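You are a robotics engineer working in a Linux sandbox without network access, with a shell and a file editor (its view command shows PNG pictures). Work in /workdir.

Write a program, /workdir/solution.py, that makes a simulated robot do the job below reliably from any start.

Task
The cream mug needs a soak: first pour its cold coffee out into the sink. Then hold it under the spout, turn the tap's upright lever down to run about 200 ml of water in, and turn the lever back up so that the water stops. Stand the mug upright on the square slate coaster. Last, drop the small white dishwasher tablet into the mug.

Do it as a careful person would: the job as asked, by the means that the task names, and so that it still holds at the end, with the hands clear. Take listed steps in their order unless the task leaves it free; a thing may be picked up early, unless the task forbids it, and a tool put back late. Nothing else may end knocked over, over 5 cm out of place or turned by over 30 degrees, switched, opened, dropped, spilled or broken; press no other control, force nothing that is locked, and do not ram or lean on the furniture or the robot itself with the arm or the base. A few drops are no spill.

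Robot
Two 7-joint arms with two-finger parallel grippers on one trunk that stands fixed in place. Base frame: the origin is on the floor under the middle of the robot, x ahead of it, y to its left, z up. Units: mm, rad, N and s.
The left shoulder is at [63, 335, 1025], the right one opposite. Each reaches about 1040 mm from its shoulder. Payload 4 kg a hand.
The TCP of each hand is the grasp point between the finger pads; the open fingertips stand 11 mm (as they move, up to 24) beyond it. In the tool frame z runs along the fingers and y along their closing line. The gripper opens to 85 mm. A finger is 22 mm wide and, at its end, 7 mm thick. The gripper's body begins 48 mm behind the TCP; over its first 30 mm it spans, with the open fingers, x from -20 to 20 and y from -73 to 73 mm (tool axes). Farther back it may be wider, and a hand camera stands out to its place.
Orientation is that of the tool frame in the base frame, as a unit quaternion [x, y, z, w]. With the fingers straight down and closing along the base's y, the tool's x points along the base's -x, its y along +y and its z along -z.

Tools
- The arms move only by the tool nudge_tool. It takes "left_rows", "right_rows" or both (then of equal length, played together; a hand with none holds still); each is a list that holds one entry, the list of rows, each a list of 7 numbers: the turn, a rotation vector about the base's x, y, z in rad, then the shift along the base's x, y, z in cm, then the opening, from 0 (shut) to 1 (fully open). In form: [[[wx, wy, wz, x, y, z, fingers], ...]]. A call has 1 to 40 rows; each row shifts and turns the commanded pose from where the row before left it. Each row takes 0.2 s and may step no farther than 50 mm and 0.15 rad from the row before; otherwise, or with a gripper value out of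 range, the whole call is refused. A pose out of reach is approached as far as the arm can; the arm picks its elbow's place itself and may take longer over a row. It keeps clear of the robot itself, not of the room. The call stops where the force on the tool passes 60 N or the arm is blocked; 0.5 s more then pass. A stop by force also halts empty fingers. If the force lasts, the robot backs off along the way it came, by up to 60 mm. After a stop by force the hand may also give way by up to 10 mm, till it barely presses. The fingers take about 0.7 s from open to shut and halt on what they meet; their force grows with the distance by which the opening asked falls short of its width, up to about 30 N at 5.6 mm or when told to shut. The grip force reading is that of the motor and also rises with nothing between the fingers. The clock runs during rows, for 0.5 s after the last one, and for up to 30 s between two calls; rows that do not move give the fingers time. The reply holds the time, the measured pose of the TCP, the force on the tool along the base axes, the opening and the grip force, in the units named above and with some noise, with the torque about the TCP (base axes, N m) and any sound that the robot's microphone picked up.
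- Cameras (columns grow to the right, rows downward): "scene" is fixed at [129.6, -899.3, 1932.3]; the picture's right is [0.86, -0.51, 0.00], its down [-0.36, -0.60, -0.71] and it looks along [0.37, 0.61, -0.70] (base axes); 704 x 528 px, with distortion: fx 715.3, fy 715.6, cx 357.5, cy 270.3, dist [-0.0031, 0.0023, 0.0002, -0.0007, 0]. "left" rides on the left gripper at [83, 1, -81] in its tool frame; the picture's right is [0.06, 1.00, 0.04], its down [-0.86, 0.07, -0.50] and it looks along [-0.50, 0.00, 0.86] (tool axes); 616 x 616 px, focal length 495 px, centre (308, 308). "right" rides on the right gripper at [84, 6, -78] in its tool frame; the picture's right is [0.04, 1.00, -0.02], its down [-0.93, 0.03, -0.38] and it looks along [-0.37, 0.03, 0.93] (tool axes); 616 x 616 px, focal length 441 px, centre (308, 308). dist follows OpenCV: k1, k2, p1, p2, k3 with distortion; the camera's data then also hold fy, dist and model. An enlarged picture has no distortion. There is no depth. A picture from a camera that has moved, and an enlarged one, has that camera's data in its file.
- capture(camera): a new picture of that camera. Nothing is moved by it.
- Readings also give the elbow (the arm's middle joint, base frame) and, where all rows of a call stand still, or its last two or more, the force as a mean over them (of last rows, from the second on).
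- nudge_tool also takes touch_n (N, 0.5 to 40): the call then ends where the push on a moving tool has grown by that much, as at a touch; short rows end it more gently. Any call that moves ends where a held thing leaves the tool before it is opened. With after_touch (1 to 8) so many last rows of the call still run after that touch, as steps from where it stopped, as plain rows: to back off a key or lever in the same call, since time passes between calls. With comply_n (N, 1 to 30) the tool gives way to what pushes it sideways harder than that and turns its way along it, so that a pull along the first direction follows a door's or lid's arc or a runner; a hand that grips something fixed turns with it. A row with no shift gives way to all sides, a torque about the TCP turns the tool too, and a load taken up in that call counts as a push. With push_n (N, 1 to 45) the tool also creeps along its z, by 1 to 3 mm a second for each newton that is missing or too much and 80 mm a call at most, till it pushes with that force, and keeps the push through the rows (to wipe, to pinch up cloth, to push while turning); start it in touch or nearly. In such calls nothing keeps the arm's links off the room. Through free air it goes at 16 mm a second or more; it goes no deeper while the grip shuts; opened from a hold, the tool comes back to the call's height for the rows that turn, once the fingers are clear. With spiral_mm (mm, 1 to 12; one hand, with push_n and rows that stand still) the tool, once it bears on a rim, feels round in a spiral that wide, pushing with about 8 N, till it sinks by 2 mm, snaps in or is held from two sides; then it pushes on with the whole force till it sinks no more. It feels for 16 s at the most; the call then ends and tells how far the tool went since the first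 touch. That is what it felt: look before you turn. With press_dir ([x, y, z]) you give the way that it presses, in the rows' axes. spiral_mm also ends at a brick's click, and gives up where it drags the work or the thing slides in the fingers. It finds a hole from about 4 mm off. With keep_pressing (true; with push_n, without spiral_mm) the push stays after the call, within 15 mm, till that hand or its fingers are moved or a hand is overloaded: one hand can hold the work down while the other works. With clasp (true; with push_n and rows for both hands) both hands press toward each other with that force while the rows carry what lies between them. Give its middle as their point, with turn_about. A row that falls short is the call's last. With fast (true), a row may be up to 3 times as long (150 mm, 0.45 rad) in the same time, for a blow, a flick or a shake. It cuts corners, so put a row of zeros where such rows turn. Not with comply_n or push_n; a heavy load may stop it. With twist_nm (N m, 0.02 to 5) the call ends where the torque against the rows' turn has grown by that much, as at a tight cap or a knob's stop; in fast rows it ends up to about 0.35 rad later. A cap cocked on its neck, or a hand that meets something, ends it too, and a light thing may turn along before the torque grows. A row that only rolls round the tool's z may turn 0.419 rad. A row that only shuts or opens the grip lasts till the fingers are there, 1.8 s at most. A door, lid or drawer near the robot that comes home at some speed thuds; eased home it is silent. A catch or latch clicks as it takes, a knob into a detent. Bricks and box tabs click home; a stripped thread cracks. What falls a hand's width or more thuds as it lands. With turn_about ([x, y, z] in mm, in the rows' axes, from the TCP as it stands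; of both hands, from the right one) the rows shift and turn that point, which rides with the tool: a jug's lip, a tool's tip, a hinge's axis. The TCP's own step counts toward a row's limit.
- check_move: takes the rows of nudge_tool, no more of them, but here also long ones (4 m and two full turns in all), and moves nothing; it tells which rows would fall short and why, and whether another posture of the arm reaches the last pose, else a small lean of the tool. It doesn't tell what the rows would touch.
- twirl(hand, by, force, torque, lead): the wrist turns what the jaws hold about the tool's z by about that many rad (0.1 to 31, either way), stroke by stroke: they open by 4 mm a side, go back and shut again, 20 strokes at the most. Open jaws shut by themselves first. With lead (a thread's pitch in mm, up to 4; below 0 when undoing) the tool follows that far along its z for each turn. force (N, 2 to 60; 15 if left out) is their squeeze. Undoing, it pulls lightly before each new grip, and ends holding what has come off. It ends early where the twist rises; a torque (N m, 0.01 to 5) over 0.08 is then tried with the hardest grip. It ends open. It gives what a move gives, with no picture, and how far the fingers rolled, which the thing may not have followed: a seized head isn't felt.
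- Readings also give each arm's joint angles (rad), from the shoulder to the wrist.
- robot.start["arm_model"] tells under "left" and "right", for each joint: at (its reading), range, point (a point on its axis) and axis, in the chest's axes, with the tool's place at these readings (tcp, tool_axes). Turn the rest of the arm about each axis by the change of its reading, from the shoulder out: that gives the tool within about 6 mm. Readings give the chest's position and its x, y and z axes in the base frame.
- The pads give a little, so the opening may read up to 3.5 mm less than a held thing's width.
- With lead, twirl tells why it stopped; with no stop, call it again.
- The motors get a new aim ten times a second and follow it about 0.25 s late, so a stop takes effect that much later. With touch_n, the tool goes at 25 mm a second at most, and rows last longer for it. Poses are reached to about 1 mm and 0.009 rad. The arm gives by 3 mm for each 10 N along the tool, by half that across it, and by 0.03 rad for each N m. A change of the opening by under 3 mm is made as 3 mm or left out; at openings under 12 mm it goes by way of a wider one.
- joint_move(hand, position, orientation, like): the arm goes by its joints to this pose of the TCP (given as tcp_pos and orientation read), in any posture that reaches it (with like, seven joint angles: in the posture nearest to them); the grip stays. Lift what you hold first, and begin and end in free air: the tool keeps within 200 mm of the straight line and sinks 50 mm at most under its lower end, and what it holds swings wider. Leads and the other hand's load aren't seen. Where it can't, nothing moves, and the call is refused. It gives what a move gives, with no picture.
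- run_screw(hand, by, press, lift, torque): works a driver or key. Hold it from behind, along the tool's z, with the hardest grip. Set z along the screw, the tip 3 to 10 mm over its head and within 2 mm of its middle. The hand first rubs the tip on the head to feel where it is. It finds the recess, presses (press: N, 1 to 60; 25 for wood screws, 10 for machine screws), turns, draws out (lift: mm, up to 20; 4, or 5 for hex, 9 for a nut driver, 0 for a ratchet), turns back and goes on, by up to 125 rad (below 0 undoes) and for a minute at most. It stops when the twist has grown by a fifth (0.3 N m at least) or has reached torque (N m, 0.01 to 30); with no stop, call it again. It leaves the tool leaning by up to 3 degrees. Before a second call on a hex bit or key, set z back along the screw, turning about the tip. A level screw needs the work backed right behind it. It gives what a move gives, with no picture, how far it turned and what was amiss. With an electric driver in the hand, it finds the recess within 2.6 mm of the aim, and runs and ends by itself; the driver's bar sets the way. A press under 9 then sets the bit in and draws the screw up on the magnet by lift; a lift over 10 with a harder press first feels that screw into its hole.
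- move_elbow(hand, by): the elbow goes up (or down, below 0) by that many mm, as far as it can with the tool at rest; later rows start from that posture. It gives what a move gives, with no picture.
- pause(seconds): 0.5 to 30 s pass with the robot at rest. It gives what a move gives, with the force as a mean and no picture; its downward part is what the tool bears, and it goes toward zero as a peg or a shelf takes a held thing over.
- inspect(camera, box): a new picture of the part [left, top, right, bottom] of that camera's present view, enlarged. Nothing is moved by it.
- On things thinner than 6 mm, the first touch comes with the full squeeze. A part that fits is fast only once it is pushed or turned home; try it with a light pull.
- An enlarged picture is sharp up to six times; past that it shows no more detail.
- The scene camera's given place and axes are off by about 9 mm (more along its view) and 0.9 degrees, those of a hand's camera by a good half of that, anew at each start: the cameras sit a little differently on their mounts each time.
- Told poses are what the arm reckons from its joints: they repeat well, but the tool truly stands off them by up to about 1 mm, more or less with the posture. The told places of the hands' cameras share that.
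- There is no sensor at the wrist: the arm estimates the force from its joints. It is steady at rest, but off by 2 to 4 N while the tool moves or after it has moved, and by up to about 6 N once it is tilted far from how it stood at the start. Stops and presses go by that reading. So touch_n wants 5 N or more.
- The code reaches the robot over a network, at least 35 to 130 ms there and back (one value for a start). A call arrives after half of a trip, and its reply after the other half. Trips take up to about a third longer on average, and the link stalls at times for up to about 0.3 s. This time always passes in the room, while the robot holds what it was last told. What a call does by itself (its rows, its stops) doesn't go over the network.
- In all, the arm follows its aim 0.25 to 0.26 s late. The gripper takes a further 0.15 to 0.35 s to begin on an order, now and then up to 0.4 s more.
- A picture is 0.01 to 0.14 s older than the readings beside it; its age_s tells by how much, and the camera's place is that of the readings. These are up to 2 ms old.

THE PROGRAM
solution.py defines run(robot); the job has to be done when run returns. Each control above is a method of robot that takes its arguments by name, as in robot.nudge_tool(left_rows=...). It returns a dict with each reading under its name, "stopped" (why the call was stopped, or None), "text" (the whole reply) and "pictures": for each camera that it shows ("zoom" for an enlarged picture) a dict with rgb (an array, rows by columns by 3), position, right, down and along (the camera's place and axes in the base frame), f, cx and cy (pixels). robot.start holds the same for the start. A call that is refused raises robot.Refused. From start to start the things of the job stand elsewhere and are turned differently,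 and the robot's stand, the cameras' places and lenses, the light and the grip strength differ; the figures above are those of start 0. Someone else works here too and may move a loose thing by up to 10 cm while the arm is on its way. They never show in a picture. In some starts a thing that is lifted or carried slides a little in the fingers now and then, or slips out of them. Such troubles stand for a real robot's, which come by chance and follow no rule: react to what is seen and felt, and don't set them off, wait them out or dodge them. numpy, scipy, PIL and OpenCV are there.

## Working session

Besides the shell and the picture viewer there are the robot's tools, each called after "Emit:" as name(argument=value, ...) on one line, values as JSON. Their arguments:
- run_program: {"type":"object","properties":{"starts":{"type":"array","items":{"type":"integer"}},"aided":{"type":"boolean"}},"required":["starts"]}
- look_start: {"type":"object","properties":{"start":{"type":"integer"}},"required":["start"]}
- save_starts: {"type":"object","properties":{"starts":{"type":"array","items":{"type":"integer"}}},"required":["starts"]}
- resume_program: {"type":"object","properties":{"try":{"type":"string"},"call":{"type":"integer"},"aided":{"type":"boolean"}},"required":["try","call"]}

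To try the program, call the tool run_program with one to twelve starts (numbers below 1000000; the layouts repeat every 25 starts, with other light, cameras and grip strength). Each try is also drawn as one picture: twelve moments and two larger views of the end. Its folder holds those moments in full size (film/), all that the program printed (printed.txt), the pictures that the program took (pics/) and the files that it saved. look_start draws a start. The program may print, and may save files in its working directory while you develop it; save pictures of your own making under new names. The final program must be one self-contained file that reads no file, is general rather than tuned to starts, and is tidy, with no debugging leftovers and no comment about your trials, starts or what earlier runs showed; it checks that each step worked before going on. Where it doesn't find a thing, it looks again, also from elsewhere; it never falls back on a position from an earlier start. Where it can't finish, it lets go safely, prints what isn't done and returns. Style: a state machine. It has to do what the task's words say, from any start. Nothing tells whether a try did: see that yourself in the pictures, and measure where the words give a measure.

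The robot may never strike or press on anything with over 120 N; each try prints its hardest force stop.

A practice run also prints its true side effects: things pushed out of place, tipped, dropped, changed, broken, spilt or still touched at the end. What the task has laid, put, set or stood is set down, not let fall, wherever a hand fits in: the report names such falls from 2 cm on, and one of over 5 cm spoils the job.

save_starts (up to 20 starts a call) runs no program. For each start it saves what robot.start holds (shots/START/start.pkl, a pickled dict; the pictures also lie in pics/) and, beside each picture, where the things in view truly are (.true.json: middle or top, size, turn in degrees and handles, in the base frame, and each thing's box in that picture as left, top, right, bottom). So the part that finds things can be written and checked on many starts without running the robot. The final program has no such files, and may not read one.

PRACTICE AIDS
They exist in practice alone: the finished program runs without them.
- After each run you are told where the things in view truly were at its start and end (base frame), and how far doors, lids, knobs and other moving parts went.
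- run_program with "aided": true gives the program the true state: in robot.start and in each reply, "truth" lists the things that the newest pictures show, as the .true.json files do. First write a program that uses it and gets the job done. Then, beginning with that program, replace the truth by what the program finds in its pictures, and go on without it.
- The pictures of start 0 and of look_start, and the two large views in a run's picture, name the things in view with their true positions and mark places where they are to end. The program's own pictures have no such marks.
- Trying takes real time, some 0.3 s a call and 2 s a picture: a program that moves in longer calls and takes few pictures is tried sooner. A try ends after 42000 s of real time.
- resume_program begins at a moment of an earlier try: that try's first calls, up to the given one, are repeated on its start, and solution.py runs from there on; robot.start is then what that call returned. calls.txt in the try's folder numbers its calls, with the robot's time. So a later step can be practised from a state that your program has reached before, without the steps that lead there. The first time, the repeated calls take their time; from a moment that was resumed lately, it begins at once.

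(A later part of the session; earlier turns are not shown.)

Emit:
resume_program(try="015_start106", call=83)

```text
start 106: the program ran to its end; ended at 175 s after 3 calls; force stops 0; side effects: none; picture: runs/019_start106/film.png
truly, at the start (base frame, mm): mug middle [682.0, 82.0, 966.0], turned -161.0 degrees; sink bowl middle [554.0, 558.0, 757.0], turned -47.0 degrees; slate coaster middle [827.0, 285.0, 920.0], turned -61.0 degrees; dishwasher tablet middle [831.0, 65.0, 926.0], turned 96.0 degrees
truly, at the end (base frame, mm): mug middle [569.0, 583.0, 793.0], turned -154.0 degrees; sink bowl middle [554.0, 558.0, 757.0], turned -47.0 degrees; slate coaster middle [827.0, 285.0, 920.0], turned -61.0 degrees; dishwasher tablet middle [831.0, 65.0, 926.0], turned 96.0 degrees; tap lever middle [769.0, 674.0, 990.0], turned to 0.0 degrees (shut 0.0, open 40.0); tap spout middle [670.0, 665.0, 1194.0], turned to -0.0 degrees (shut 0.0, open 60.0); plug middle [636.0, 800.0, 934.0], turned -49.0 degrees
truly, parts that move: soap pump slides from 0 (shut) to 14 (open) mm: -0 at the start, -0 to -0 on the way, -0 at the end; tap spout turns from 0 (shut) to 60 (open) degrees: 0 at the start, 0 to 0 on the way, -0 at the end; dishwasher program dial turns from 0 (shut) to 240 (open) degrees: 0 at the start, 0 to 0 on the way, 0 at the end; dishwasher start button slides from 0 (shut) to 2 (open) mm: -0 at the start, -0 to -0 on the way, -0 at the end; tap lever turns from 0 (shut) to 40 (open) degrees: 0 at the start, 0 to 13.6 on the way, 0 at the end
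start 168.4 [ 771.8  662.4 1054.8] [ 0.539  0.467  0.513 -0.477] [-15.2 -14.7   3.4] 11.6 [-0.195  1.241 -0.511  0.771 -1.096 -1.63   1.255] None
open 170.5 [ 771.7  662.5 1054.8] [ 0.541  0.465  0.511 -0.479] [3.1 0.7 0.1] 32.4 [-0.194  1.237 -0.51   0.775 -1.1   -1.632  1.262] None
back 172.3 [ 766.8  575.  1054.5] [ 0.533  0.465  0.532 -0.466] [ 3.2  1.2 -0.5] 32.4 [-0.08   1.218 -0.513  0.852 -1.126 -1.752  1.169] None
[ 761.381  567.072 1056.562]
pause 174.8 [ 767.   575.3 1054.1] [ 0.533  0.465  0.531 -0.467] [ 3.7  0.3 -0.5] 32.4 [-0.08   1.22  -0.513  0.85  -1.124 -1.752  1.171] None
```

```bash
cd /workdir/dev; sed -n 1,345p p3_vision.py
```

```text
# -------------------------------------------------------------------------------------- vision
# Things are found by their outlines. An outline is an array (..., n, 2, 3) of short strokes in
# the base frame; a stroke that is hidden from the camera is NaN.

class Picture:
    """A picture without distortion, its camera, and its edges."""
    DIRECTIONS = 12

    def __init__(self, data, camera="scene"):
        self.camera, self.pads = camera, None
        self.position = np.array(data["position"], float)
        self.axes = np.column_stack([data["right"], data["down"], data["along"]])
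        self.focal, self.centre = np.array([data["f"], data.get("fy", data["f"])]), np.array([data["cx"], data["cy"]])
        self.rgb = np.ascontiguousarray(data["rgb"])
        if data.get("dist") is not None:
            lens = np.vstack([np.column_stack([np.diag(self.focal), self.centre]), UP])
            self.rgb = cv2.undistort(self.rgb, lens, np.array(data["dist"], float))
        self.size = np.array(self.rgb.shape[1::-1])
        self.free = self.whole = np.pad(np.ones(self.size[::-1] - 8, np.uint8), 4)
        # Log brightness and two colour contrasts, so that an edge counts alike in light and shade.
        mix = np.array([[0.35, 1.6, 0.45], [0.5, -1.6, 0.45], [0.15, 0, -0.9]], np.float32)
        self.tones = cv2.GaussianBlur(np.log(self.rgb.astype(np.float32) + 20) @ mix, (0, 0), 0.8)
        self.tones[..., 1:] = cv2.GaussianBlur(self.tones[..., 1:], (0, 0), 0.9)
        self.slopes = [cv2.Sobel(self.tones, -1, *order, scale=1 / 8) for order in ((1, 0), (0, 1))]
        self.grain = max(float(np.percentile(np.hypot(*map(norm, self.slopes))[::3, ::3], 40)), 0.004)
        self.edge_maps = {}

    def correct(self, error):
        """Shifts and turns the camera, along and about its own axes."""
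        self.position, self.axes = self.position + self.axes @ error[:3], self.axes @ rotation(error[3:])

    def project(self, points):
        local = (points - self.position) @ self.axes
        return local[..., :2] / np.maximum(local[..., 2:], 1) * self.focal + self.centre - 0.5

    def cast(self, pixels, height):
        """Where the rays through these pixels meet a level."""
        slants = (pixels + 0.5 - self.centre) / self.focal
        rays = slants @ self.axes[:, :2].T + self.axes[:, 2]
        return self.position + rays * (height - self.position[2]) / np.minimum(rays[..., 2:], -1e-3)

    def index(self, pixels):
        whole = np.clip(np.nan_to_num(pixels) + 0.5, 0, self.size - 1).astype(np.int32)
        return whole[..., 1], whole[..., 0]

    def sees(self, points):
        return self.free[self.index(self.project(points))] > 0

    def without(self, bodies, free=None):
        """The same picture, less what lies behind these bodies; a body is a set of points that enclose it."""
        rest = copy.copy(self)
        rest.free = (self.free if free is None else free).copy()
        for points in bodies:
            if np.min((points - self.position) @ self.axes[:, 2]) > 3:
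                corners = np.clip(self.project(points), -9000, 9000).reshape(-1, 2).astype(np.int32)
                cv2.fillConvexPoly(rest.free, cv2.convexHull(corners), 0)
        return rest

    @staticmethod
    def sample(image, pixels):
        places = np.nan_to_num(pixels).astype(np.float32).reshape(len(pixels), -1, 2)
        values = cv2.remap(image, places, None, cv2.INTER_LINEAR, borderMode=cv2.BORDER_REPLICATE)
        return values.reshape(pixels.shape[:-1] + (3,))

    def tone(self, points):
        """The tones at any array of points; NaN where they are out of view."""
        index = self.index(self.project(points))
        return np.where(self.free[index][..., None] > 0, self.tones[index], np.nan)

    def strokes(self, outline):
        """Each stroke's middle and normal in the picture, and whether it is in view."""
        ends = self.project(outline)
        middles, along = ends.mean(-2), np.nan_to_num(unit(ends[..., 1, :] - ends[..., 0, :]))
        return middles, along[..., ::-1] * (1, -1), self.free[self.index(middles)] > 0

    def slack(self, length, points):
        """The number of pixels, from 1 to 5, that this length spans at these points."""
        return int(np.clip(round(length * self.focal[0] / np.median(norm(points - self.position))), 1, 5))

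    def edge_map(self, slack):
        """For each direction and pixel, from 0 to 1, how plainly such an edge lies within so many pixels."""
        if not self.edge_maps:
            self.edge_maps[0], (y, x) = [], np.mgrid[-4:5, -4:5]
            for angle in np.arange(self.DIRECTIONS) * np.pi / self.DIRECTIONS:
                c, s = float(np.cos(angle)), float(np.sin(angle))
                streak = np.exp(-(x * c + y * s) ** 2 / 0.6 - (y * c - x * s) ** 2 / 14)
                across, along = (norm(cv2.filter2D(a * self.slopes[0] + b * self.slopes[1], -1, streak / streak.sum()))
                                 for a, b in ((c, s), (-s, c)))
                edge = np.maximum(across - 1.5 * along - 0.5 * self.grain, 0)
                self.edge_maps[0].append(edge / (edge + 2 * self.grain))
        if slack not in self.edge_maps:
            self.edge_maps[slack] = np.array([
                cv2.GaussianBlur(cv2.dilate(edge, np.ones((2 * slack - 1,) * 2)), (0, 0), slack / 2)
                for edge in self.edge_maps[0]])
        return self.edge_maps[slack]

    def match(self, outlines, slack):
        """How plainly the picture shows each stroke; NaN for those out of view."""
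        middles, normals, seen = self.strokes(outlines)
        direction = np.rint(azimuth_of(normals) * self.DIRECTIONS / np.pi).astype(int) % self.DIRECTIONS
        return np.where(seen, self.edge_map(slack)[(direction, *self.index(middles))], np.nan)

    def nearest_edges(self, outline, reach):
        """For each stroke: the edge that it most likely belongs to, its normal, and the trust in it."""
        middles, normals, seen = self.strokes(outline)
        offsets = np.arange(-reach - 1, reach + 1.1, 0.25)
        along = np.arange(-2, 3)[:, None] * (normals[:, ::-1] * (1, -1))[:, None, None]
        places = middles[:, None, None] + offsets[:, None, None] * normals[:, None, None] + along
        edge = norm(sum(self.sample(slope, places).mean(2) * normals[:, i, None, None]
                        for i, slope in enumerate(self.slopes)))
        edge = ndimage.gaussian_filter1d(edge, 2, axis=1)
        peaks = (edge == ndimage.maximum_filter1d(edge, 5, axis=1)) & (np.abs(offsets) <= reach)
        trust = peaks * edge ** 2 / (edge ** 2 + (2 * self.grain) ** 2)
        pick = np.argmax(trust * edge ** 0.3 * np.exp(-(offsets / reach) ** 2), 1)
        return middles + offsets[pick, None] * normals, normals, seen * trust[np.arange(len(pick)), pick]


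def plainness(matches, least=0.5):
    """The mean of the strokes' matches; it is less where under the given share of them is in view."""
    return np.nansum(matches, -1) / np.maximum(np.isfinite(matches).sum(-1), least * matches.shape[-1])


def median(values, axis=0):
    """The median of the values that are in view; NaN if none is."""
    return np.ma.filled(np.ma.median(np.ma.masked_invalid(values), axis), np.nan)


def fit(pictures, outline, guess, spread, reaches=(6, 4, 2.5, 2), start=None):
    """The values that lay outline(values, picture) on the edges; the spread is how far each may be off its guess."""
    guess, spread = np.array(guess, float), np.array(spread, float)
    change = 0 * guess if start is None else (start - guess) / spread
    for reach in reaches:
        found = [picture.nearest_edges(outline(guess + spread * change, picture), reach) for picture in pictures]
        edges, normals, trust = map(np.concatenate, zip(*found))

        def misses(step):
            middles = [picture.strokes(outline(guess + spread * (change + step), picture))[0] for picture in pictures]
            return ((np.concatenate(middles) - edges) * normals).sum(1)

        miss = misses(0)
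        slopes = np.column_stack([(misses(step) - miss) / 0.01 for step in 0.01 * np.eye(len(guess))])
        usable = np.isfinite(slopes).all(1)
        miss, slopes, trust, step = miss[usable], slopes[usable], trust[usable], 0 * change
        for tolerance in np.geomspace(reach, 0.3 * reach, 6):
            weighted = slopes.T * trust / (1 + ((miss + slopes @ step) / tolerance) ** 2) ** 2
            step = -np.linalg.solve(weighted @ slopes + 2 * np.eye(len(guess)), weighted @ miss + 2 * change)
        change += step
    return guess + spread * change


def path_strokes(corners, parts=1):
    """Strokes along a line through the corners (..., k, 3), so many to each side."""
    start, side = corners[..., :-1, None, None, :], np.diff(corners, axis=-2)[..., None, None, :]
    shares = (np.arange(parts)[:, None] + (0.25, 0.75)) / parts
    return (start + side * shares[..., None]).reshape(corners.shape[:-2] + (-1, 2, 3))


def ring_strokes(count):
    """Strokes round the unit circle about the z axis."""
    return heading(2 * np.pi / count * (np.arange(count)[:, None] + (-0.1, 0.1)))


def tube_strokes(middle, radius, picture):
    """Both sides of a round bar, as the camera sees them, from strokes along its middle."""
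    along = unit(np.diff(middle, axis=-2))
    side = np.cross(along, picture.position - middle)
    nearness = np.minimum(radius / np.maximum(norm(side), 1e-6), 1)[..., None]
    middle = middle + radius * nearness * np.cross(unit(side), along)
    side = radius * np.sqrt(1 - nearness ** 2) * unit(side)
    return np.concatenate([middle + side, middle - side], -3)


def hide(outline, hidden):
    return np.where(hidden[..., None, None], np.nan, outline)


# The hands' own cameras

@dataclass
class Mount:
    """A hand camera's place and axes in the tool frame."""
    position: np.ndarray
    axes: np.ndarray


def fingertip(opening):
    """How far the fingertips stand beyond the TCP."""
    return np.sqrt(57.2 ** 2 - (opening / 2 - 5.6) ** 2) - 32.7


def pad_outline(opening):
    """The edges of the two finger pads, in the tool frame."""
    edges = (((-11, 0.2, -35), (-11, 0.2, -4), 10), ((-7, 0.2, 0), (7, 0.2, 0), 5),
             ((11, 1.6, -36), (11, 1.6, -4), 10), ((11, 6.7, -36), (11, 6.7, -4), 10),
             ((11, 1.6, -37.5), (11, 6.7, -37.5), 4), ((10.3, 1.6, -2.3), (10.3, 6.7, -2.3), 4))
    pad = np.concatenate([path_strokes(np.array([a, b]), parts) for a, b, parts in edges])
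    pad += (0, opening / 2, fingertip(opening))
    return np.concatenate([pad, pad * (1, -1, 1)])


def finger_bodies(opening):
    """Sets of points in the tool frame that enclose the parts of the fingers."""
    half, tip = opening / 2, fingertip(opening)
    pad = [(x, half + y, tip + z) for x in (-12, 12) for y in (-0.8, 8) for z in (1, -39)]
    link = [(x, half + y, tip + z) for x in (-8, 8) for y, z in ((2, -7), (14, -7), (24, -50), (-1, -50))]
    knuckle = [(x, *place) for x in (-20, 20) for place in (
        (half - 1, tip - 42), (half + 10, tip - 38), (half + 30, tip - 50), (72, -90), (4, -90))]
    return [np.array(part) * (1, side, 1) for part in (pad, link, knuckle) for side in (1, -1)]


# The sink

def rounded_strokes(front, back, half_width, radius, height):
    """Strokes round a level rectangle with rounded corners."""
    u, v = np.array([back - radius, front + radius]), half_width - radius
    arcs = [np.array([*middle, height]) + radius * heading((quarter + np.linspace(0, 1, 4)) * np.pi / 2)
            for quarter, middle in enumerate(((u[0], v), (u[1], v), (u[1], -v), (u[0], -v)))]
    sides = [path_strokes(np.array([arcs[i - 1][-1], arcs[i][0]]), 14) for i in range(4)]
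    return np.concatenate([*map(path_strokes, arcs), *sides])


SINK_RIM, SINK_MOUTH = (-224.8, 282.5, 205.1, 17.0, 4.3), (-187.8, 187.8, 171.9, 45.7, 2.6)
SINK_STROKES = np.concatenate([rounded_strokes(*SINK_RIM), rounded_strokes(*SINK_MOUTH),
                               rounded_strokes(-168.5, 168.5, 151.3, 34.7, -164.2),
                               44.8 * ring_strokes(16) + (29.6, 0, -167.3)])


def sink_outline(kitchen, picture):
    middles, camera = SINK_STROKES.mean(1), kitchen.local(picture.position)
    at_mouth = middles - (camera - middles) * middles[:, 2:] / (camera[2] - middles[:, 2:])
    hidden = (middles[:, 2] < 0) & np.any(np.abs(at_mouth[:, :2]) > np.subtract(Kitchen.BOWL_HALF, 8), 1)
    return kitchen.point(hide(SINK_STROKES, hidden))


def peaks(scores, count, size):
    """The indices of the highest local maxima, best first."""
    return best(np.where(scores == ndimage.maximum_filter(scores, size), -scores, np.inf), count)


def find_sink(picture):
    """The kitchen as well as one picture tells it, or None. It takes the worktop's height to go with its scale."""
    def kitchen_at(values):
        return Kitchen(np.array([*values[:2], Kitchen.HEIGHT * values[3]]), *values[2:4])

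    cell, yaws, scales = 6.0, np.arange(-80, 81, 2.5) * DEG, (0.94, 0.97, 1.0, 1.03, 1.06)
    grid = np.stack(np.meshgrid(np.arange(200, 1400, cell), np.arange(-800, 800, cell), Kitchen.HEIGHT, indexing="ij"), -1)
    scores = np.zeros((len(yaws), len(scales)) + grid.shape[:2])
    for yaw, score in zip(yaws, scores):
        # Mean edges along lines of either direction, summed over the sides of the rim and the bowl.
        lines = [ndimage.uniform_filter1d(np.nan_to_num(picture.match(
            (grid + np.outer((-3, 3), np.eye(3)[axis])) @ rotation(UP * yaw).T, 2), nan=0.2), 50, axis) for axis in (0, 1)]
        for (i, scale), (front, back, half, _, _) in itertools.product(enumerate(scales), (SINK_RIM, SINK_MOUTH)):
            size = scale * (picture.position[2] - Kitchen.HEIGHT) / (picture.position[2] - Kitchen.HEIGHT * scale)
            for axis, offset in ((0, front), (0, back), (1, half), (1, -half)):
                score[i] += np.roll(lines[1 - axis], -round(offset * size / cell), axis)
    found = []
    for i, j, u, v in peaks(scores, 6, (7, 5, 7, 7)):
        middle = picture.cast(picture.project(rotation(UP * yaws[i]) @ grid[u, v, 0]), Kitchen.HEIGHT * scales[j])
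        kitchen = kitchen_at(fit([picture], lambda values, _: sink_outline(kitchen_at(values), picture),
                                 (*middle[:2], yaws[i], scales[j]), (20, 20, 0.05, 0.03), (6, 4, 3)))
        found.append((plainness(picture.match(sink_outline(kitchen, picture), 2), 0.7), kitchen))
    score, kitchen = max(found, key=lambda pair: pair[0])
    return kitchen if score > 0.47 else None


class Eyes:
    """Takes the pictures. It masks the robot in them and corrects for how each camera sits off its told pose."""
    HAND_SPREAD = (4.5, 4.5, 4.5, 0.005, 0.005, 0.005)

    def __init__(self, link, arms):
        self.link, self.arms = link, arms
        self.errors = {camera: np.zeros(6) for camera in (*HANDS, "scene")}
        self.mounts = {}
        for hand, arm in arms.items():
            picture = Picture(link.call("capture", camera=hand)["pictures"][hand])
            self.mounts[hand] = Mount((picture.position - arm.tcp) @ arm.axes, arm.axes.T @ picture.axes)

    def snap(self, camera):
        picture = Picture(self.link.call("capture", camera=camera)["pictures"][camera], camera)
        picture.correct(self.errors[camera])
        disc, bodies = heading(np.arange(12) * np.pi / 6) @ picture.axes.T, []
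        for hand, arm in self.arms.items():
            if hand == picture.camera:
                picture.pads = arm.tcp + pad_outline(arm.opening) @ arm.axes.T
            else:
                bodies += [ball[:3] + (ball[3] + 8) * disc for ball in arm.present_balls()]
            bodies += [arm.tcp + body @ arm.axes.T for body in finger_bodies(arm.opening)]
            if len(arm.load.balls):
                bodies.append(np.vstack([ball[:3] + ball[3] * disc for ball in placed(arm.pose, arm.load.balls)]))
        return picture.without(bodies)

    @staticmethod
    def as_seen(outline, picture, error):
        """Where the outline seems to be for a camera with this error."""
        local = ((outline - picture.position) @ picture.axes - error[:3]) @ rotation(error[3:])
        return picture.position + local @ picture.axes.T

    def pad_error(self, pictures):
        """A hand camera's error as far as the sight of its own finger pads tells it."""
        shifts = combinations(np.arange(-13, 13.1, 1), np.arange(-14, 14.1, 1), np.arange(-15, 16, 2.5)).T
        scores = sum(plainness(p.match(p.pads - (shifts @ p.axes.T)[:, None, None], 3)) for p in pictures)
        shift = shifts[np.argmax(scores - 0.0003 * norm(shifts) ** 2)]
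        return fit(pictures, lambda error, p: self.as_seen(p.pads, p, error), np.zeros(6), self.HAND_SPREAD,
                   start=np.append(shift, np.zeros(3)))

    def measure_kitchen(self, pictures, guess):
        """Fits the sink and both hand cameras' errors to these pictures; None if they don't show the sink."""
        bare = [picture.without([], picture.whole) for picture in pictures]
        errors = {hand: self.pad_error([p for p in bare if p.camera == hand]) for hand in HANDS}

        def kitchen_at(values):
            return Kitchen(guess.origin + values[:3], guess.yaw + values[3], guess.scale + values[4])

        def outline(values, picture):
            strokes = picture.pads if picture in bare else sink_outline(kitchen_at(values), picture)
            return self.as_seen(strokes, picture, np.reshape(values[5:], (2, 6))[HANDS.index(picture.camera)])

        tries = combinations(*[np.arange(-56, 57, 8)] * 2, np.arange(-36, 37, 12), (-DEG, DEG), (-0.02, 0, 0.02)).T
        tries[:, 4] += tries[:, 2] / Kitchen.HEIGHT
        outlines = np.array([kitchen_at(values).point(SINK_STROKES[:136:2]) for values in tries])
        scores = sum(plainness(p.match(self.as_seen(outlines, p, errors[p.camera]), 4)) for p in pictures)
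        values = fit(pictures + bare, outline, np.zeros(17), (40, 40, 40, 0.05, 0.05, *self.HAND_SPREAD * 2),
                     (8, 5, 3, 2.5, 2, 2), np.concatenate([tries[np.argmax(scores)], *errors.values()]))
        note('kitchen', [round(float(plainness(p.match(outline(values, p), 2), 0.3)), 2) for p in pictures + bare], values) #DBG
        if np.median([plainness(p.match(outline(values, p), 2), 0.3) for p in pictures]) < 0.5:
            return None
        for hand, error in zip(HANDS, values[5:].reshape(2, 6)):
            self.errors[hand] += error
        return kitchen_at(values)

    def align_scene(self, picture, seen, kitchen):
        """Finds the scene camera's error from the kitchen as its picture had it and as it truly is."""
        shift = (kitchen.point(seen.local(picture.position)) - picture.position) @ picture.axes
        error = fit([picture], lambda values, p: self.as_seen(sink_outline(kitchen, p), p, values), np.zeros(6),
                    2 * np.array(self.HAND_SPREAD), (5, 4, 3, 2, 2),
                    np.append(shift, (kitchen.yaw - seen.yaw) * picture.axes[2]))
        self.errors["scene"] += error
        picture.correct(error)


# Loose things

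def search_grid(kitchen, near, cell, level=0.0):
    """Points round the given place, or with none all over the worktop."""
    if near is None:
```

```bash
cd /workdir/dev; sed -n 346,698p p3_vision.py; cat ul.py
```

```text
        return kitchen.point(np.stack(np.meshgrid(np.arange(Kitchen.FRONT, Kitchen.WALL - 20, cell),
                                                  np.arange(-900, 620, cell), level), -1)[:, :, 0])
    steps = np.arange(-30, 31, cell)
    return near + np.stack(np.meshgrid(steps, steps, 0), -1)[:, :, 0]


def is_open_worktop(kitchen, points):
    """Whether the points lie over the worktop, and off the sink and the fittings."""
    above = points * (1, 1, 0) + (kitchen.top + 30) * UP
    return (kitchen.clearance(above) > 15) & (np.abs(kitchen.local(points)[..., 1]) > SINK_RIM[2] + 10)


def evidence(pictures, outline, middles, cell):
    """For outlines about each of the middles, how much the pictures speak for them (above 0) or against."""
    total = np.zeros(middles.shape[:-1])
    for picture in pictures:
        seen = picture.whole[picture.index(picture.project(middles))] > 0
        if seen.any():
            matches = picture.match(outline(seen, picture), picture.slack(0.7 * cell, middles[seen]))
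            total[seen] += np.nansum(matches - 0.45, -1) / matches.shape[-1]
    return total


def behind_mug(points, foot, scale, picture):
    """Whether the body of a standing mug hides the points."""
    start, sight = points - foot, picture.position - points
    nearest = -(start * sight)[..., :2].sum(-1) / np.maximum(norm(sight[..., :2]) ** 2, 1)
    at_rim = np.maximum((Mug.HEIGHT * scale - start[..., 2]) / sight[..., 2], 0)
    return norm((start + sight * np.clip(nearest, 0, at_rim)[..., None])[..., :2]) < (Mug.RADIUS - 0.5) * scale


def lip_outline(rims, axes, scale, picture, count):
    """The plain edges of a mug's lip: its outer side where the body doesn't lie behind it, else its inner side."""
    ring, bead = ring_strokes(count) @ axes.T, scale * Mug.BEAD
    lip = rims[..., None, None, :] + scale * Mug.LIP * ring - bead * axes[:, 2]
    facing = (ring * unit(picture.position - lip)).sum(-1).mean(-1)
    return hide(tube_strokes(lip, bead, picture), np.concatenate([facing > 0, facing < 0.1], -1))


def mug_outline(feet, scale, picture, count=40):
    """The bodies of mugs that stand on any array of places."""
    lip = lip_outline(feet + Mug.HEIGHT * scale * UP, np.eye(3), scale, picture, count)
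    feet = feet[..., None, None, :]
    axis = feet + scale * path_strokes(np.outer((6, Mug.HEIGHT - 6), UP), count // 5)
    wall = np.concatenate([tube_strokes(axis, Mug.RADIUS * scale, picture),
                           feet + 4.5 * UP + Mug.RADIUS * scale * ring_strokes(count)], -3)
    return np.concatenate([lip, hide(wall, behind_mug(wall, feet, scale, picture)[..., 0])], -3)


def mug_bodies(mug):
    ring = (mug.radius + 3) * heading(np.arange(16) * np.pi / 8)
    handle = mug.foot + mug.handle_points(mug.handle)[:, None] + 11 * np.vstack([np.eye(3), -np.eye(3)])
    return [np.vstack([mug.foot + ring, mug.rim + ring]), handle.reshape(-1, 3)]


def mug_tone(mug, picture):
    return median(picture.tone(mug.rim + 37 * mug.scale * heading(np.arange(24) * np.pi / 12)))


def find_handle(pictures, mug, trust):
    turns = np.arange(0, 360, 3) * DEG
    middles = mug.foot + path_strokes(mug.handle_points(turns), 4)
    scores = 0.005 * np.cos(turns - mug.handle) + trust * np.exp(-(wrap(turns - mug.handle) / (14 * DEG)) ** 2)
    for picture in pictures:
        sides = tube_strokes(middles, 6 * mug.scale, picture)
        sides = hide(sides, behind_mug(sides.mean(-2), mug.foot, mug.scale, picture))
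        matches = picture.match(sides, picture.slack(2, mug.rim))
        points = middles.mean(-2)
        darker = mug_tone(mug, picture)[0] - picture.tone(points)[..., 0]
        darker[behind_mug(points, mug.foot, mug.scale, picture)] = np.nan
        scores += np.nan_to_num(matches - 0.35).mean(-1) - np.nan_to_num(np.clip(darker - 0.4, 0, 0.5)).mean(-1)
    return turns[np.argmax(ndimage.gaussian_filter1d(scores, 0.8, mode="wrap"))]


def find_mug(pictures, kitchen, near=None):
    """The standing mug, close to where it was or else anywhere on the worktop or in the bowl; or None."""
    scale, cell, found = kitchen.scale, 3 if near else 6, []
    feet = search_grid(kitchen, near and near.foot, cell)
    if not near:
        feet[np.all(np.abs(kitchen.local(feet)[..., :2]) < Kitchen.BOWL_HALF, -1), 2] -= Kitchen.BOWL_DEPTH * scale
    scores = evidence(pictures, lambda seen, p: mug_outline(feet[seen], scale, p, 15), feet + 70 * UP, cell)
    for index in peaks(scores, 2 if near else 6, 5):
        tries = feet[index] + combinations(*[np.linspace(-4, 4, 7)] * 2, np.linspace(-3, 3, 5)).T
        fits = evidence(pictures, lambda seen, p: mug_outline(tries[seen], scale, p), tries + 70 * UP, 1.3)
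        foot = fit(pictures, lambda foot, p: mug_outline(foot, scale, p), feet[index], (10, 10, 1.5), (4, 3, 2),
                   tries[np.argmax(fits - 0.0005 * (tries - feet[index])[:, 2] ** 2)])
        matches = np.array([p.match(mug_outline(foot, scale, p), max(p.slack(1, foot), 2)) for p in pictures])
        found.append((np.nansum(matches - 0.45), plainness(matches, 0.27).max(), foot))
    _, plain, foot = max(found, key=lambda entry: entry[0])
    note('mug', bool(near), [(round(a), round(float(b), 2), kitchen.local(c).round()) for a, b, c in sorted(found, key=lambda e: -e[0])[:2]]) #DBG
    if plain < (0.55 if near else 0.62):
        return None
    mug = Mug(foot, near.handle if near else azimuth_of(foot - pictures[0].position), scale)
    mug.handle = find_handle(pictures, mug, 0.2 if near and norm(foot - near.foot) < 15 else 0.0)
    return mug


@dataclass
class Inside:
    """What a look into the mug shows."""
    rim: np.ndarray
    axis: np.ndarray
    volume: float = None    # in ml; None if neither a liquid's edge nor the floor's is plain
    is_dark: bool = False


def level_outline(rim, axes, scale, heights, picture):
    """The edges of liquids that stand so high over the mug's foot, as far as its mouth shows them."""
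    heights, axis = np.asarray(heights)[..., None, None, None], axes[:, 2]
    ring = (Mug.BORE + (heights - 40) / 70) * ring_strokes(72) @ axes.T
    edge = scale * (ring + axis * (heights - Mug.HEIGHT - (heights > Mug.FLOOR + 4) * ring[..., 2:] / axis[2]))
    sight = picture.position - rim - edge
    at_mouth = edge - sight * (edge @ axis / (sight @ axis))[..., None]
    return hide(rim + edge, norm(at_mouth).max(-1) > scale * Mug.BORE)


class Mouth:
    """A mug's mouth in a picture. Its `values` are a shift and two tilts from where it is thought to be, and a level."""
    HEIGHTS = np.arange(Mug.FLOOR - 3, Mug.HEIGHT - 8)

    def __init__(self, picture, scale, rim, axis, across):
        side = unit(np.cross(across, axis))
        self.picture, self.scale, self.rim, self.slack = picture, scale, rim, picture.slack(1, rim)
        self.axes = np.column_stack([side, np.cross(axis, side), axis])

    def place(self, shifts, tilts):
        return self.rim + shifts @ self.axes.T, self.axes @ rotation((*tilts, 0)), self.scale

    def lip(self, values, _=None):
        return lip_outline(*self.place(values[:3], values[3:5]), self.picture, 64)

    def level(self, values, heights):
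        return level_outline(*self.place(values[:3], values[3:5]), heights, self.picture)

    def lip_score(self, lips, slack):
        return plainness(self.picture.match(lips, slack), 0.17)

    def level_scores(self, values):
        return plainness(self.picture.match(self.level(values, self.HEIGHTS), min(self.slack, 4)), 0.3)

    def search(self, ranges, tilts):
        """The shift within these ranges, and the tilt among these, that show the lip best."""
        shifts = combinations(*ranges).T
        scores = np.array([self.lip_score(lip_outline(*self.place(shifts, (0, tilt)), self.picture, 32), self.slack)
                           - 0.003 * norm(shifts) - 0.2 * abs(tilt) for tilt in tilts])
        i, j = np.unravel_index(np.argmax(scores), scores.shape)
        return np.array([*shifts[j], 0, tilts[i]])

    def tilted(self, values, tilt):
        """The lip fitted anew with another tilt."""
        far = self.scale * Mug.LIP * np.array([1.0, 0, 0])
        shift = values[:3] + (rotation((0, values[4], 0)) - rotation((0, tilt, 0))) @ far
        return fit([self.picture], self.lip, (*shift, 0, tilt), (3, 1, 3, 0.01, 1e-4), (8, 5, 3))

    def slipped(self):
        """Where a held mug has slid and tilted to. The lip's far side alone tells a tilt poorly, so the level helps."""
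        found = self.search((np.arange(-24, 25, 1.5), (-1.5, 0, 1.5), np.arange(-48, 10, 2)), (-12 * DEG, 0, 12 * DEG))
        tries = [self.tilted(found, found[4])]
        for step in (-2 * DEG, 2 * DEG):
            values = tries[0]
            for tilt in np.arange(found[4] + step, 12.5 * step, step):
                values = self.tilted(values, tilt)
                tries.append(values)
        return max(tries, key=lambda values: self.lip_score(self.lip(values), 3) + self.level_scores(values).max()
                   - 0.002 * norm(values[:3]) - 0.5 * abs(values[4]))

    def inside(self, values, spread, reaches):
        """Finds the level in a mug whose lip lies about at these values."""
        rim, axes, _ = self.place(values[:3], values[3:5])
        if self.lip_score(self.lip(values), 3) < 0.4:
            note('no lip') #DBG
            return Inside(self.rim, self.axes[:, 2])
        scores = self.level_scores(values)
        if scores.max() < 0.35:
            note('no level') #DBG
            return Inside(rim, axes[:, 2])
        # Under water the floor's edge shows too, and seems raised: the liquid's edge is the highest plain one.
        height = max(self.HEIGHTS[i] for i, in peaks(scores, 3, 9) if scores[i] >= 0.8 * scores.max())
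        values = fit([self.picture], lambda values, _: np.concatenate([self.lip(values), self.level(values, values[5])]),
                     (*values, height), spread, reaches)
        rim, axes, _ = self.place(values[:3], values[3:5])
        edge, middle = self.level(values, values[5]).mean(1), rim + self.scale * (values[5] - Mug.HEIGHT) * axes[:, 2]
        darkness = median(self.picture.tone(edge + 5 * UP) - self.picture.tone(0.85 * edge + 0.15 * middle))[0]
        volume = max(values[5] - Mug.FLOOR, 0) * np.pi * Mug.BORE ** 2 * self.scale ** 3 / 1000
        note('inside', round(self.lip_score(self.lip(values), 3), 2), round(scores.max(), 2), values[:3], values[3:5] / DEG, round(volume), round(darkness, 2)); Mouth.dbg = [self.lip(values), self.level(values, values[5])] #DBG
        return Inside(rim, axes[:, 2], volume, darkness > 0.5)


def look_into_standing(picture, mug):
    mouth, spread = Mouth(picture, mug.scale, mug.rim, UP, picture.axes[:, 0]), (1.5, 1.5, 1.5, 0.002, 0.002, 2)
    values = fit([picture], mouth.lip, mouth.search([np.linspace(-2, 2, 5)] * 3, [0]), spread[:5], (3, 2))
    return mouth.inside(values, spread, (2, 2))


def look_into_held(picture, scale, rim, axis, across):
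    """A held mug can slide between the pads and tilt about their line, `across`."""
    mouth = Mouth(picture.without([], picture.whole), scale, rim, axis, across)
    return mouth.inside(mouth.slipped(), (2, 0.7, 2, 0.01, 0.02, 2), (5, 4, 3))


def box_outline(tops, yaws, size, picture, parts):
    """Boxes of one size, for any arrays of places and turns: the four upper edges first."""
    along, across = heading(yaws)[..., None, :] * size[0] / 2, heading(yaws + np.pi / 2)[..., None, :] * size[1] / 2
    signs = np.array([(1, 1), (-1, 1), (-1, -1), (1, -1), (1, 1)])
    corners = tops[..., None, :] + along * signs[:, :1] + across * signs[:, 1:]
    upper = path_strokes(corners, parts)
    away = np.cross(np.diff(corners, axis=-2), picture.position - corners[..., 1:, :])[..., 2] > 0
    outline = [upper, hide(upper - size[2] * UP, np.repeat(away, parts, -1))]
    if size[2] > 10:
        uprights = corners[..., :4, None, :] - size[2] * np.outer((0.3, 0.7), UP)
        outline.append(hide(uprights, away == np.roll(away, 1, -1)))
    return np.concatenate(outline, -3)


def fit_box(pictures, grid, yaws, size, cell, count):
    """The boxes of this size that fit the pictures best, each with the evidence for it."""
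    tops, yaws = np.broadcast_arrays(grid[:, :, None] + size[2] * UP, yaws[:, None])
    scores = evidence(pictures, lambda seen, p: box_outline(tops[seen], yaws[seen][:, 0], size, p, 3), tops, cell)
    for index in peaks(scores, count, 5):
        values = fit(pictures, lambda values, p: box_outline(values[:3], values[3], size, p, 8),
                     (*tops[index], yaws[index][0]), (8, 8, 0.7, 0.15), (5, 3, 2.5, 2))
        box = Block(values[:3], values[3], size)
        yield box, np.array([p.match(box_outline(box.top, box.yaw, size, p, 8), p.slack(0.9, box.top)) for p in pictures])


def surest(found, least):
    """Of the (evidence, plainness, thing) that are plain enough, the thing with the most evidence; or None."""
    return max((entry for entry in found if entry[1] > least), key=lambda entry: entry[0], default=[None])[-1]


def find_coaster(pictures, kitchen, near=None):
    """The coaster: a thin square that differs from the worktop in the same way all round."""
    size, found = COASTER_SIZE * kitchen.scale, []
    cell = 4 if near else 7
    grid = search_grid(kitchen, near and near.top - size[2] * UP, cell)
    for box, matches in fit_box(pictures, grid, np.arange(0, 90, 7.5) * DEG, size, cell, 3 if near else 10):
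        steps = np.array([np.subtract(*(p.tone(box_outline(box.top, box.yaw, size + (rim, rim, 0), p, 8)[:32].mean(1))
                                        for rim in (-10, 18))) for p in pictures])
        alike = np.clip((steps * unit(median(steps, 1))[:, None]).sum(-1) / 0.06, -1, 1)
        scores = np.minimum(matches[:, :32], 0.7) + 0.3 * alike
        if is_open_worktop(kitchen, box.top):
            plain = plainness(np.vstack([scores, median(scores)]), 0.35 if near else 0.55).max()
            found.append((np.nansum(scores - 0.55), plain, box))
    note('coaster', bool(near), [(round(a), round(float(b), 2), kitchen.local(c.top).round()) for a, b, c in sorted(found, key=lambda e: -e[0])[:3]]) #DBG
    return surest(found, 0.76)


def find_tablet(pictures, kitchen, near=None):
    """The tablet: a small box, on any of its faces, that is brighter than all round it."""
    grid, ring = search_grid(kitchen, near and near.top - near.size[2] * UP, 5), heading(np.arange(10) * np.pi / 5)

    def glow(feet):
        inner, outer = ([p.tone(feet[..., None, :] + 12 * UP + radius * ring)[..., 0] for p in pictures] for radius in (7, 36))
        return np.nan_to_num(np.mean(inner, -1) - np.sort(np.nan_to_num(outer, nan=9), -1)[..., 6]).max(0)

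    found = []
    for index in peaks(glow(grid) * is_open_worktop(kitchen, grid), 2 if near else 8, 9):
        if glow(grid[index]) < 0.3:
            break
        for face in range(3):
            size = np.roll(TABLET_SIZE, face) * kitchen.scale
            places = grid[index] + (search_grid(kitchen, grid[index], 5) - grid[index]) / 2.5
            for box, matches in fit_box(pictures, places, np.arange(0, 180, 10) * DEG, size, 2, 1):
                found.append((np.nansum(matches - 0.4), plainness(matches, 0.5).max(), box))
    note('tablet', bool(near), [(round(a), round(float(b), 2), kitchen.local(c.top).round()) for a, b, c in sorted(found, key=lambda e: -e[0])[:4]]) #DBG
    return surest(found, 0.52 if near else 0.62)


def holds_tablet(picture, mug):
    """Whether a pale rectangle of the tablet's size shows through the water, which seems to raise it."""
    x, y, yaws = combinations(*[np.arange(-24, 25, 1.5)] * 2, np.arange(0, 180, 9) * DEG)
    scores = []
    for face in range(3):
        size = np.roll(TABLET_SIZE, face) * mug.scale
        tops = mug.foot + np.column_stack([x, y, np.full(len(x), 20 + 0.75 * size[2])])
        inner, outer = (box_outline(tops, yaws, size + (rim, rim, 0), picture, 7)[:, :28].mean(-2) for rim in (-4, 2))
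        steps = np.clip(picture.tone(inner) - picture.tone(outer), -0.1, 0.1)[..., 0]
        steps[norm(picture.cast(picture.project(outer), mug.rim[2]) - mug.rim) > Mug.BORE * mug.scale] = np.nan
        fits = norm((inner - mug.foot)[..., :2]).max(-1) < Mug.BORE * mug.scale
        scores.append(np.sort(plainness(steps[fits].reshape(-1, 4, 7)), -1)[:, 1].max())
    return max(scores) > 0.07


def post_bodies(posts, kitchen):
    rings = [top + radius * heading(np.arange(16) * np.pi / 8) for top, radius in posts]
    return [np.vstack([ring, ring * (1, 1, 0) + kitchen.top * UP]) for ring in rings]


def find_kettle(pictures, kitchen):
    """The middle of the kettle's top, or None: a pale body on a black round base."""
    feet = search_grid(kitchen, None, 8)[..., None, :]
    scores = 0
    for picture in pictures:
        ring = heading(azimuth_of(picture.position - feet) + np.linspace(-1.2, 1.2, 13))
        worktop, base, body = (picture.tone(feet + kitchen.scale * (radius * ring + height * UP))[..., 0]
                               for radius, height in ((102, 0), (88, 14), (80, 50)))
        scores = scores + np.nan_to_num(np.minimum(np.clip(body - base, -1, 1), 3 * (worktop - base) + 0.3) - 0.4).mean(-1)
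    index = np.unravel_index(np.argmax(scores), scores.shape)
    pictures[0].dbg = scores.max(), scores[norm(feet - feet[index])[..., 0] > 150].max()
    return feet[index][0] + 225 * UP if scores[index] > 0.3 else None


def find_clutter(pictures, kitchen):
    """Posts that cover the kettle and whatever else that is pale or green lies beside the sink."""
    kettle = find_kettle(pictures, kitchen)
    posts = [] if kettle is None else [(kettle, 122.0)]
    cell = 5
    grid, odd = search_grid(kitchen, None, cell, 20.0), []
    for picture in pictures:
        tones = picture.without(post_bodies([(top, 96) for top, _ in posts], kitchen)).tone(grid)
        odd.append(np.maximum(tones[..., 0] - median(tones[..., 0], None) - 0.55, -0.1 - tones[..., 1]))
    covered = ndimage.binary_closing((np.fmin.reduce(odd) > 0) & is_open_worktop(kitchen, grid), iterations=2)
    depth = cell * ndimage.distance_transform_edt(covered)
    depth *= ndimage.binary_propagation(depth > 25, mask=depth > 10)
    while depth.max() > 0 and len(posts) < 16:
        index = np.unravel_index(np.argmax(depth), depth.shape)
        posts.append((grid[index] + 12 * UP, depth[index] + 12))
        depth[norm(grid - grid[index]) < depth[index] + 8] = 0
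    return posts


# The lever

def lever_rods(kitchen, angles):
    """Strokes along the middle of the lever's rod, for each of these angles."""
    pivot = kitchen.point(Kitchen.LEVER_PIVOT)
    rod = path_strokes(kitchen.point(Kitchen.LEVER_ROD) - pivot, 24)
    return pivot + np.array([rod @ rotation(-angle * kitchen.axes[:, 1]).T for angle in angles])


def find_lever(pictures, kitchen, most_angle):
    """The lever's shift from where the kitchen has it and its angle, or None. Chrome shows streaks along the rod."""
    offsets, angles = np.linspace(-6, 6, 25), np.arange(0, most_angle + 1e-6, DEG / 2)
    shifts = np.outer(offsets, pictures[-1].axes[:, 0])
    rods = lever_rods(kitchen, angles) + shifts[:, None, None, None]
    inner, outer = (np.mean([plainness(p.match(tube_strokes(rods, radius, p), 2)) for p in pictures for radius in radii], 0)
                    for radii in ((1, 3, 4, 5), (7, 8, 9)))
    scores = inner - 0.7 * outer - 0.002 * offsets[:, None] ** 2
    i, j = np.unravel_index(np.argmax(scores), scores.shape)
    return (shifts[i], angles[j]) if scores.max() > 0.22 else None


def lever_turn(before, after, kitchen):
    """By how much the lever has turned between two pictures from about the same place."""
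    def pattern(picture, angles):
        points = lever_rods(kitchen, angles)[..., None, :] + np.outer(np.linspace(-8, 8, 49), picture.axes[:, 0])
        tones = picture.sample(picture.tones, picture.project(points))
        return unit((tones - tones.mean(-2, keepdims=True)).reshape(len(angles), -1))

    angles = np.arange(-2, 30, 0.1) * DEG
    return angles[np.argmax(pattern(after, angles) @ pattern(before, [0.0])[0])]


"""lab for unaided debug runs"""
from vl import *
_R={}
def U(r,n=None):
    f=r if n is None else glob.glob(f'{rd(r)}/s{int(n):02d}_*.pkl')[0]
    r=f.split('/')[-2].replace('_start','.').lstrip('0')
    if r not in _R: _R[r]=Replay(r)
    R=_R[r]; d=load(f); R.eyes.errors=d['errors']
    for h,a in R.arms.items(): a.load=Load(d['loads'][h],0)
    p=R.pic(f); j=d['job']; p.arms=R.arms; p.tag=r+':'+p.file.split('_')[0][1:]
    p.k=j['kitchen'] and Kitchen(**j['kitchen']); p.mug=j['mug'] and Mug(**j['mug']); p.coaster=j['coaster'] and Block(**j['coaster']); p.tablet=j['tablet'] and Block(**j['tablet'])
    if d['hold'] and d['name']!='scene': p.held=(p.mug.scale,p.t+p.R@d['hold'][0],p.R@d['hold'][1],p.R[:,1])
    return p
def ufiles(pat,runs='0[1-9][0-9]_*'):
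    return [f for f in sorted(glob.glob(f'/workdir/runs/{runs}/s[0-9]*{pat}.pkl')) if int(f.split('/')[-2][:3])>=14]
def show(ims,cols=3,scale=1.0): mont(ims,cols,'/workdir/dev/m.png',scale)
```

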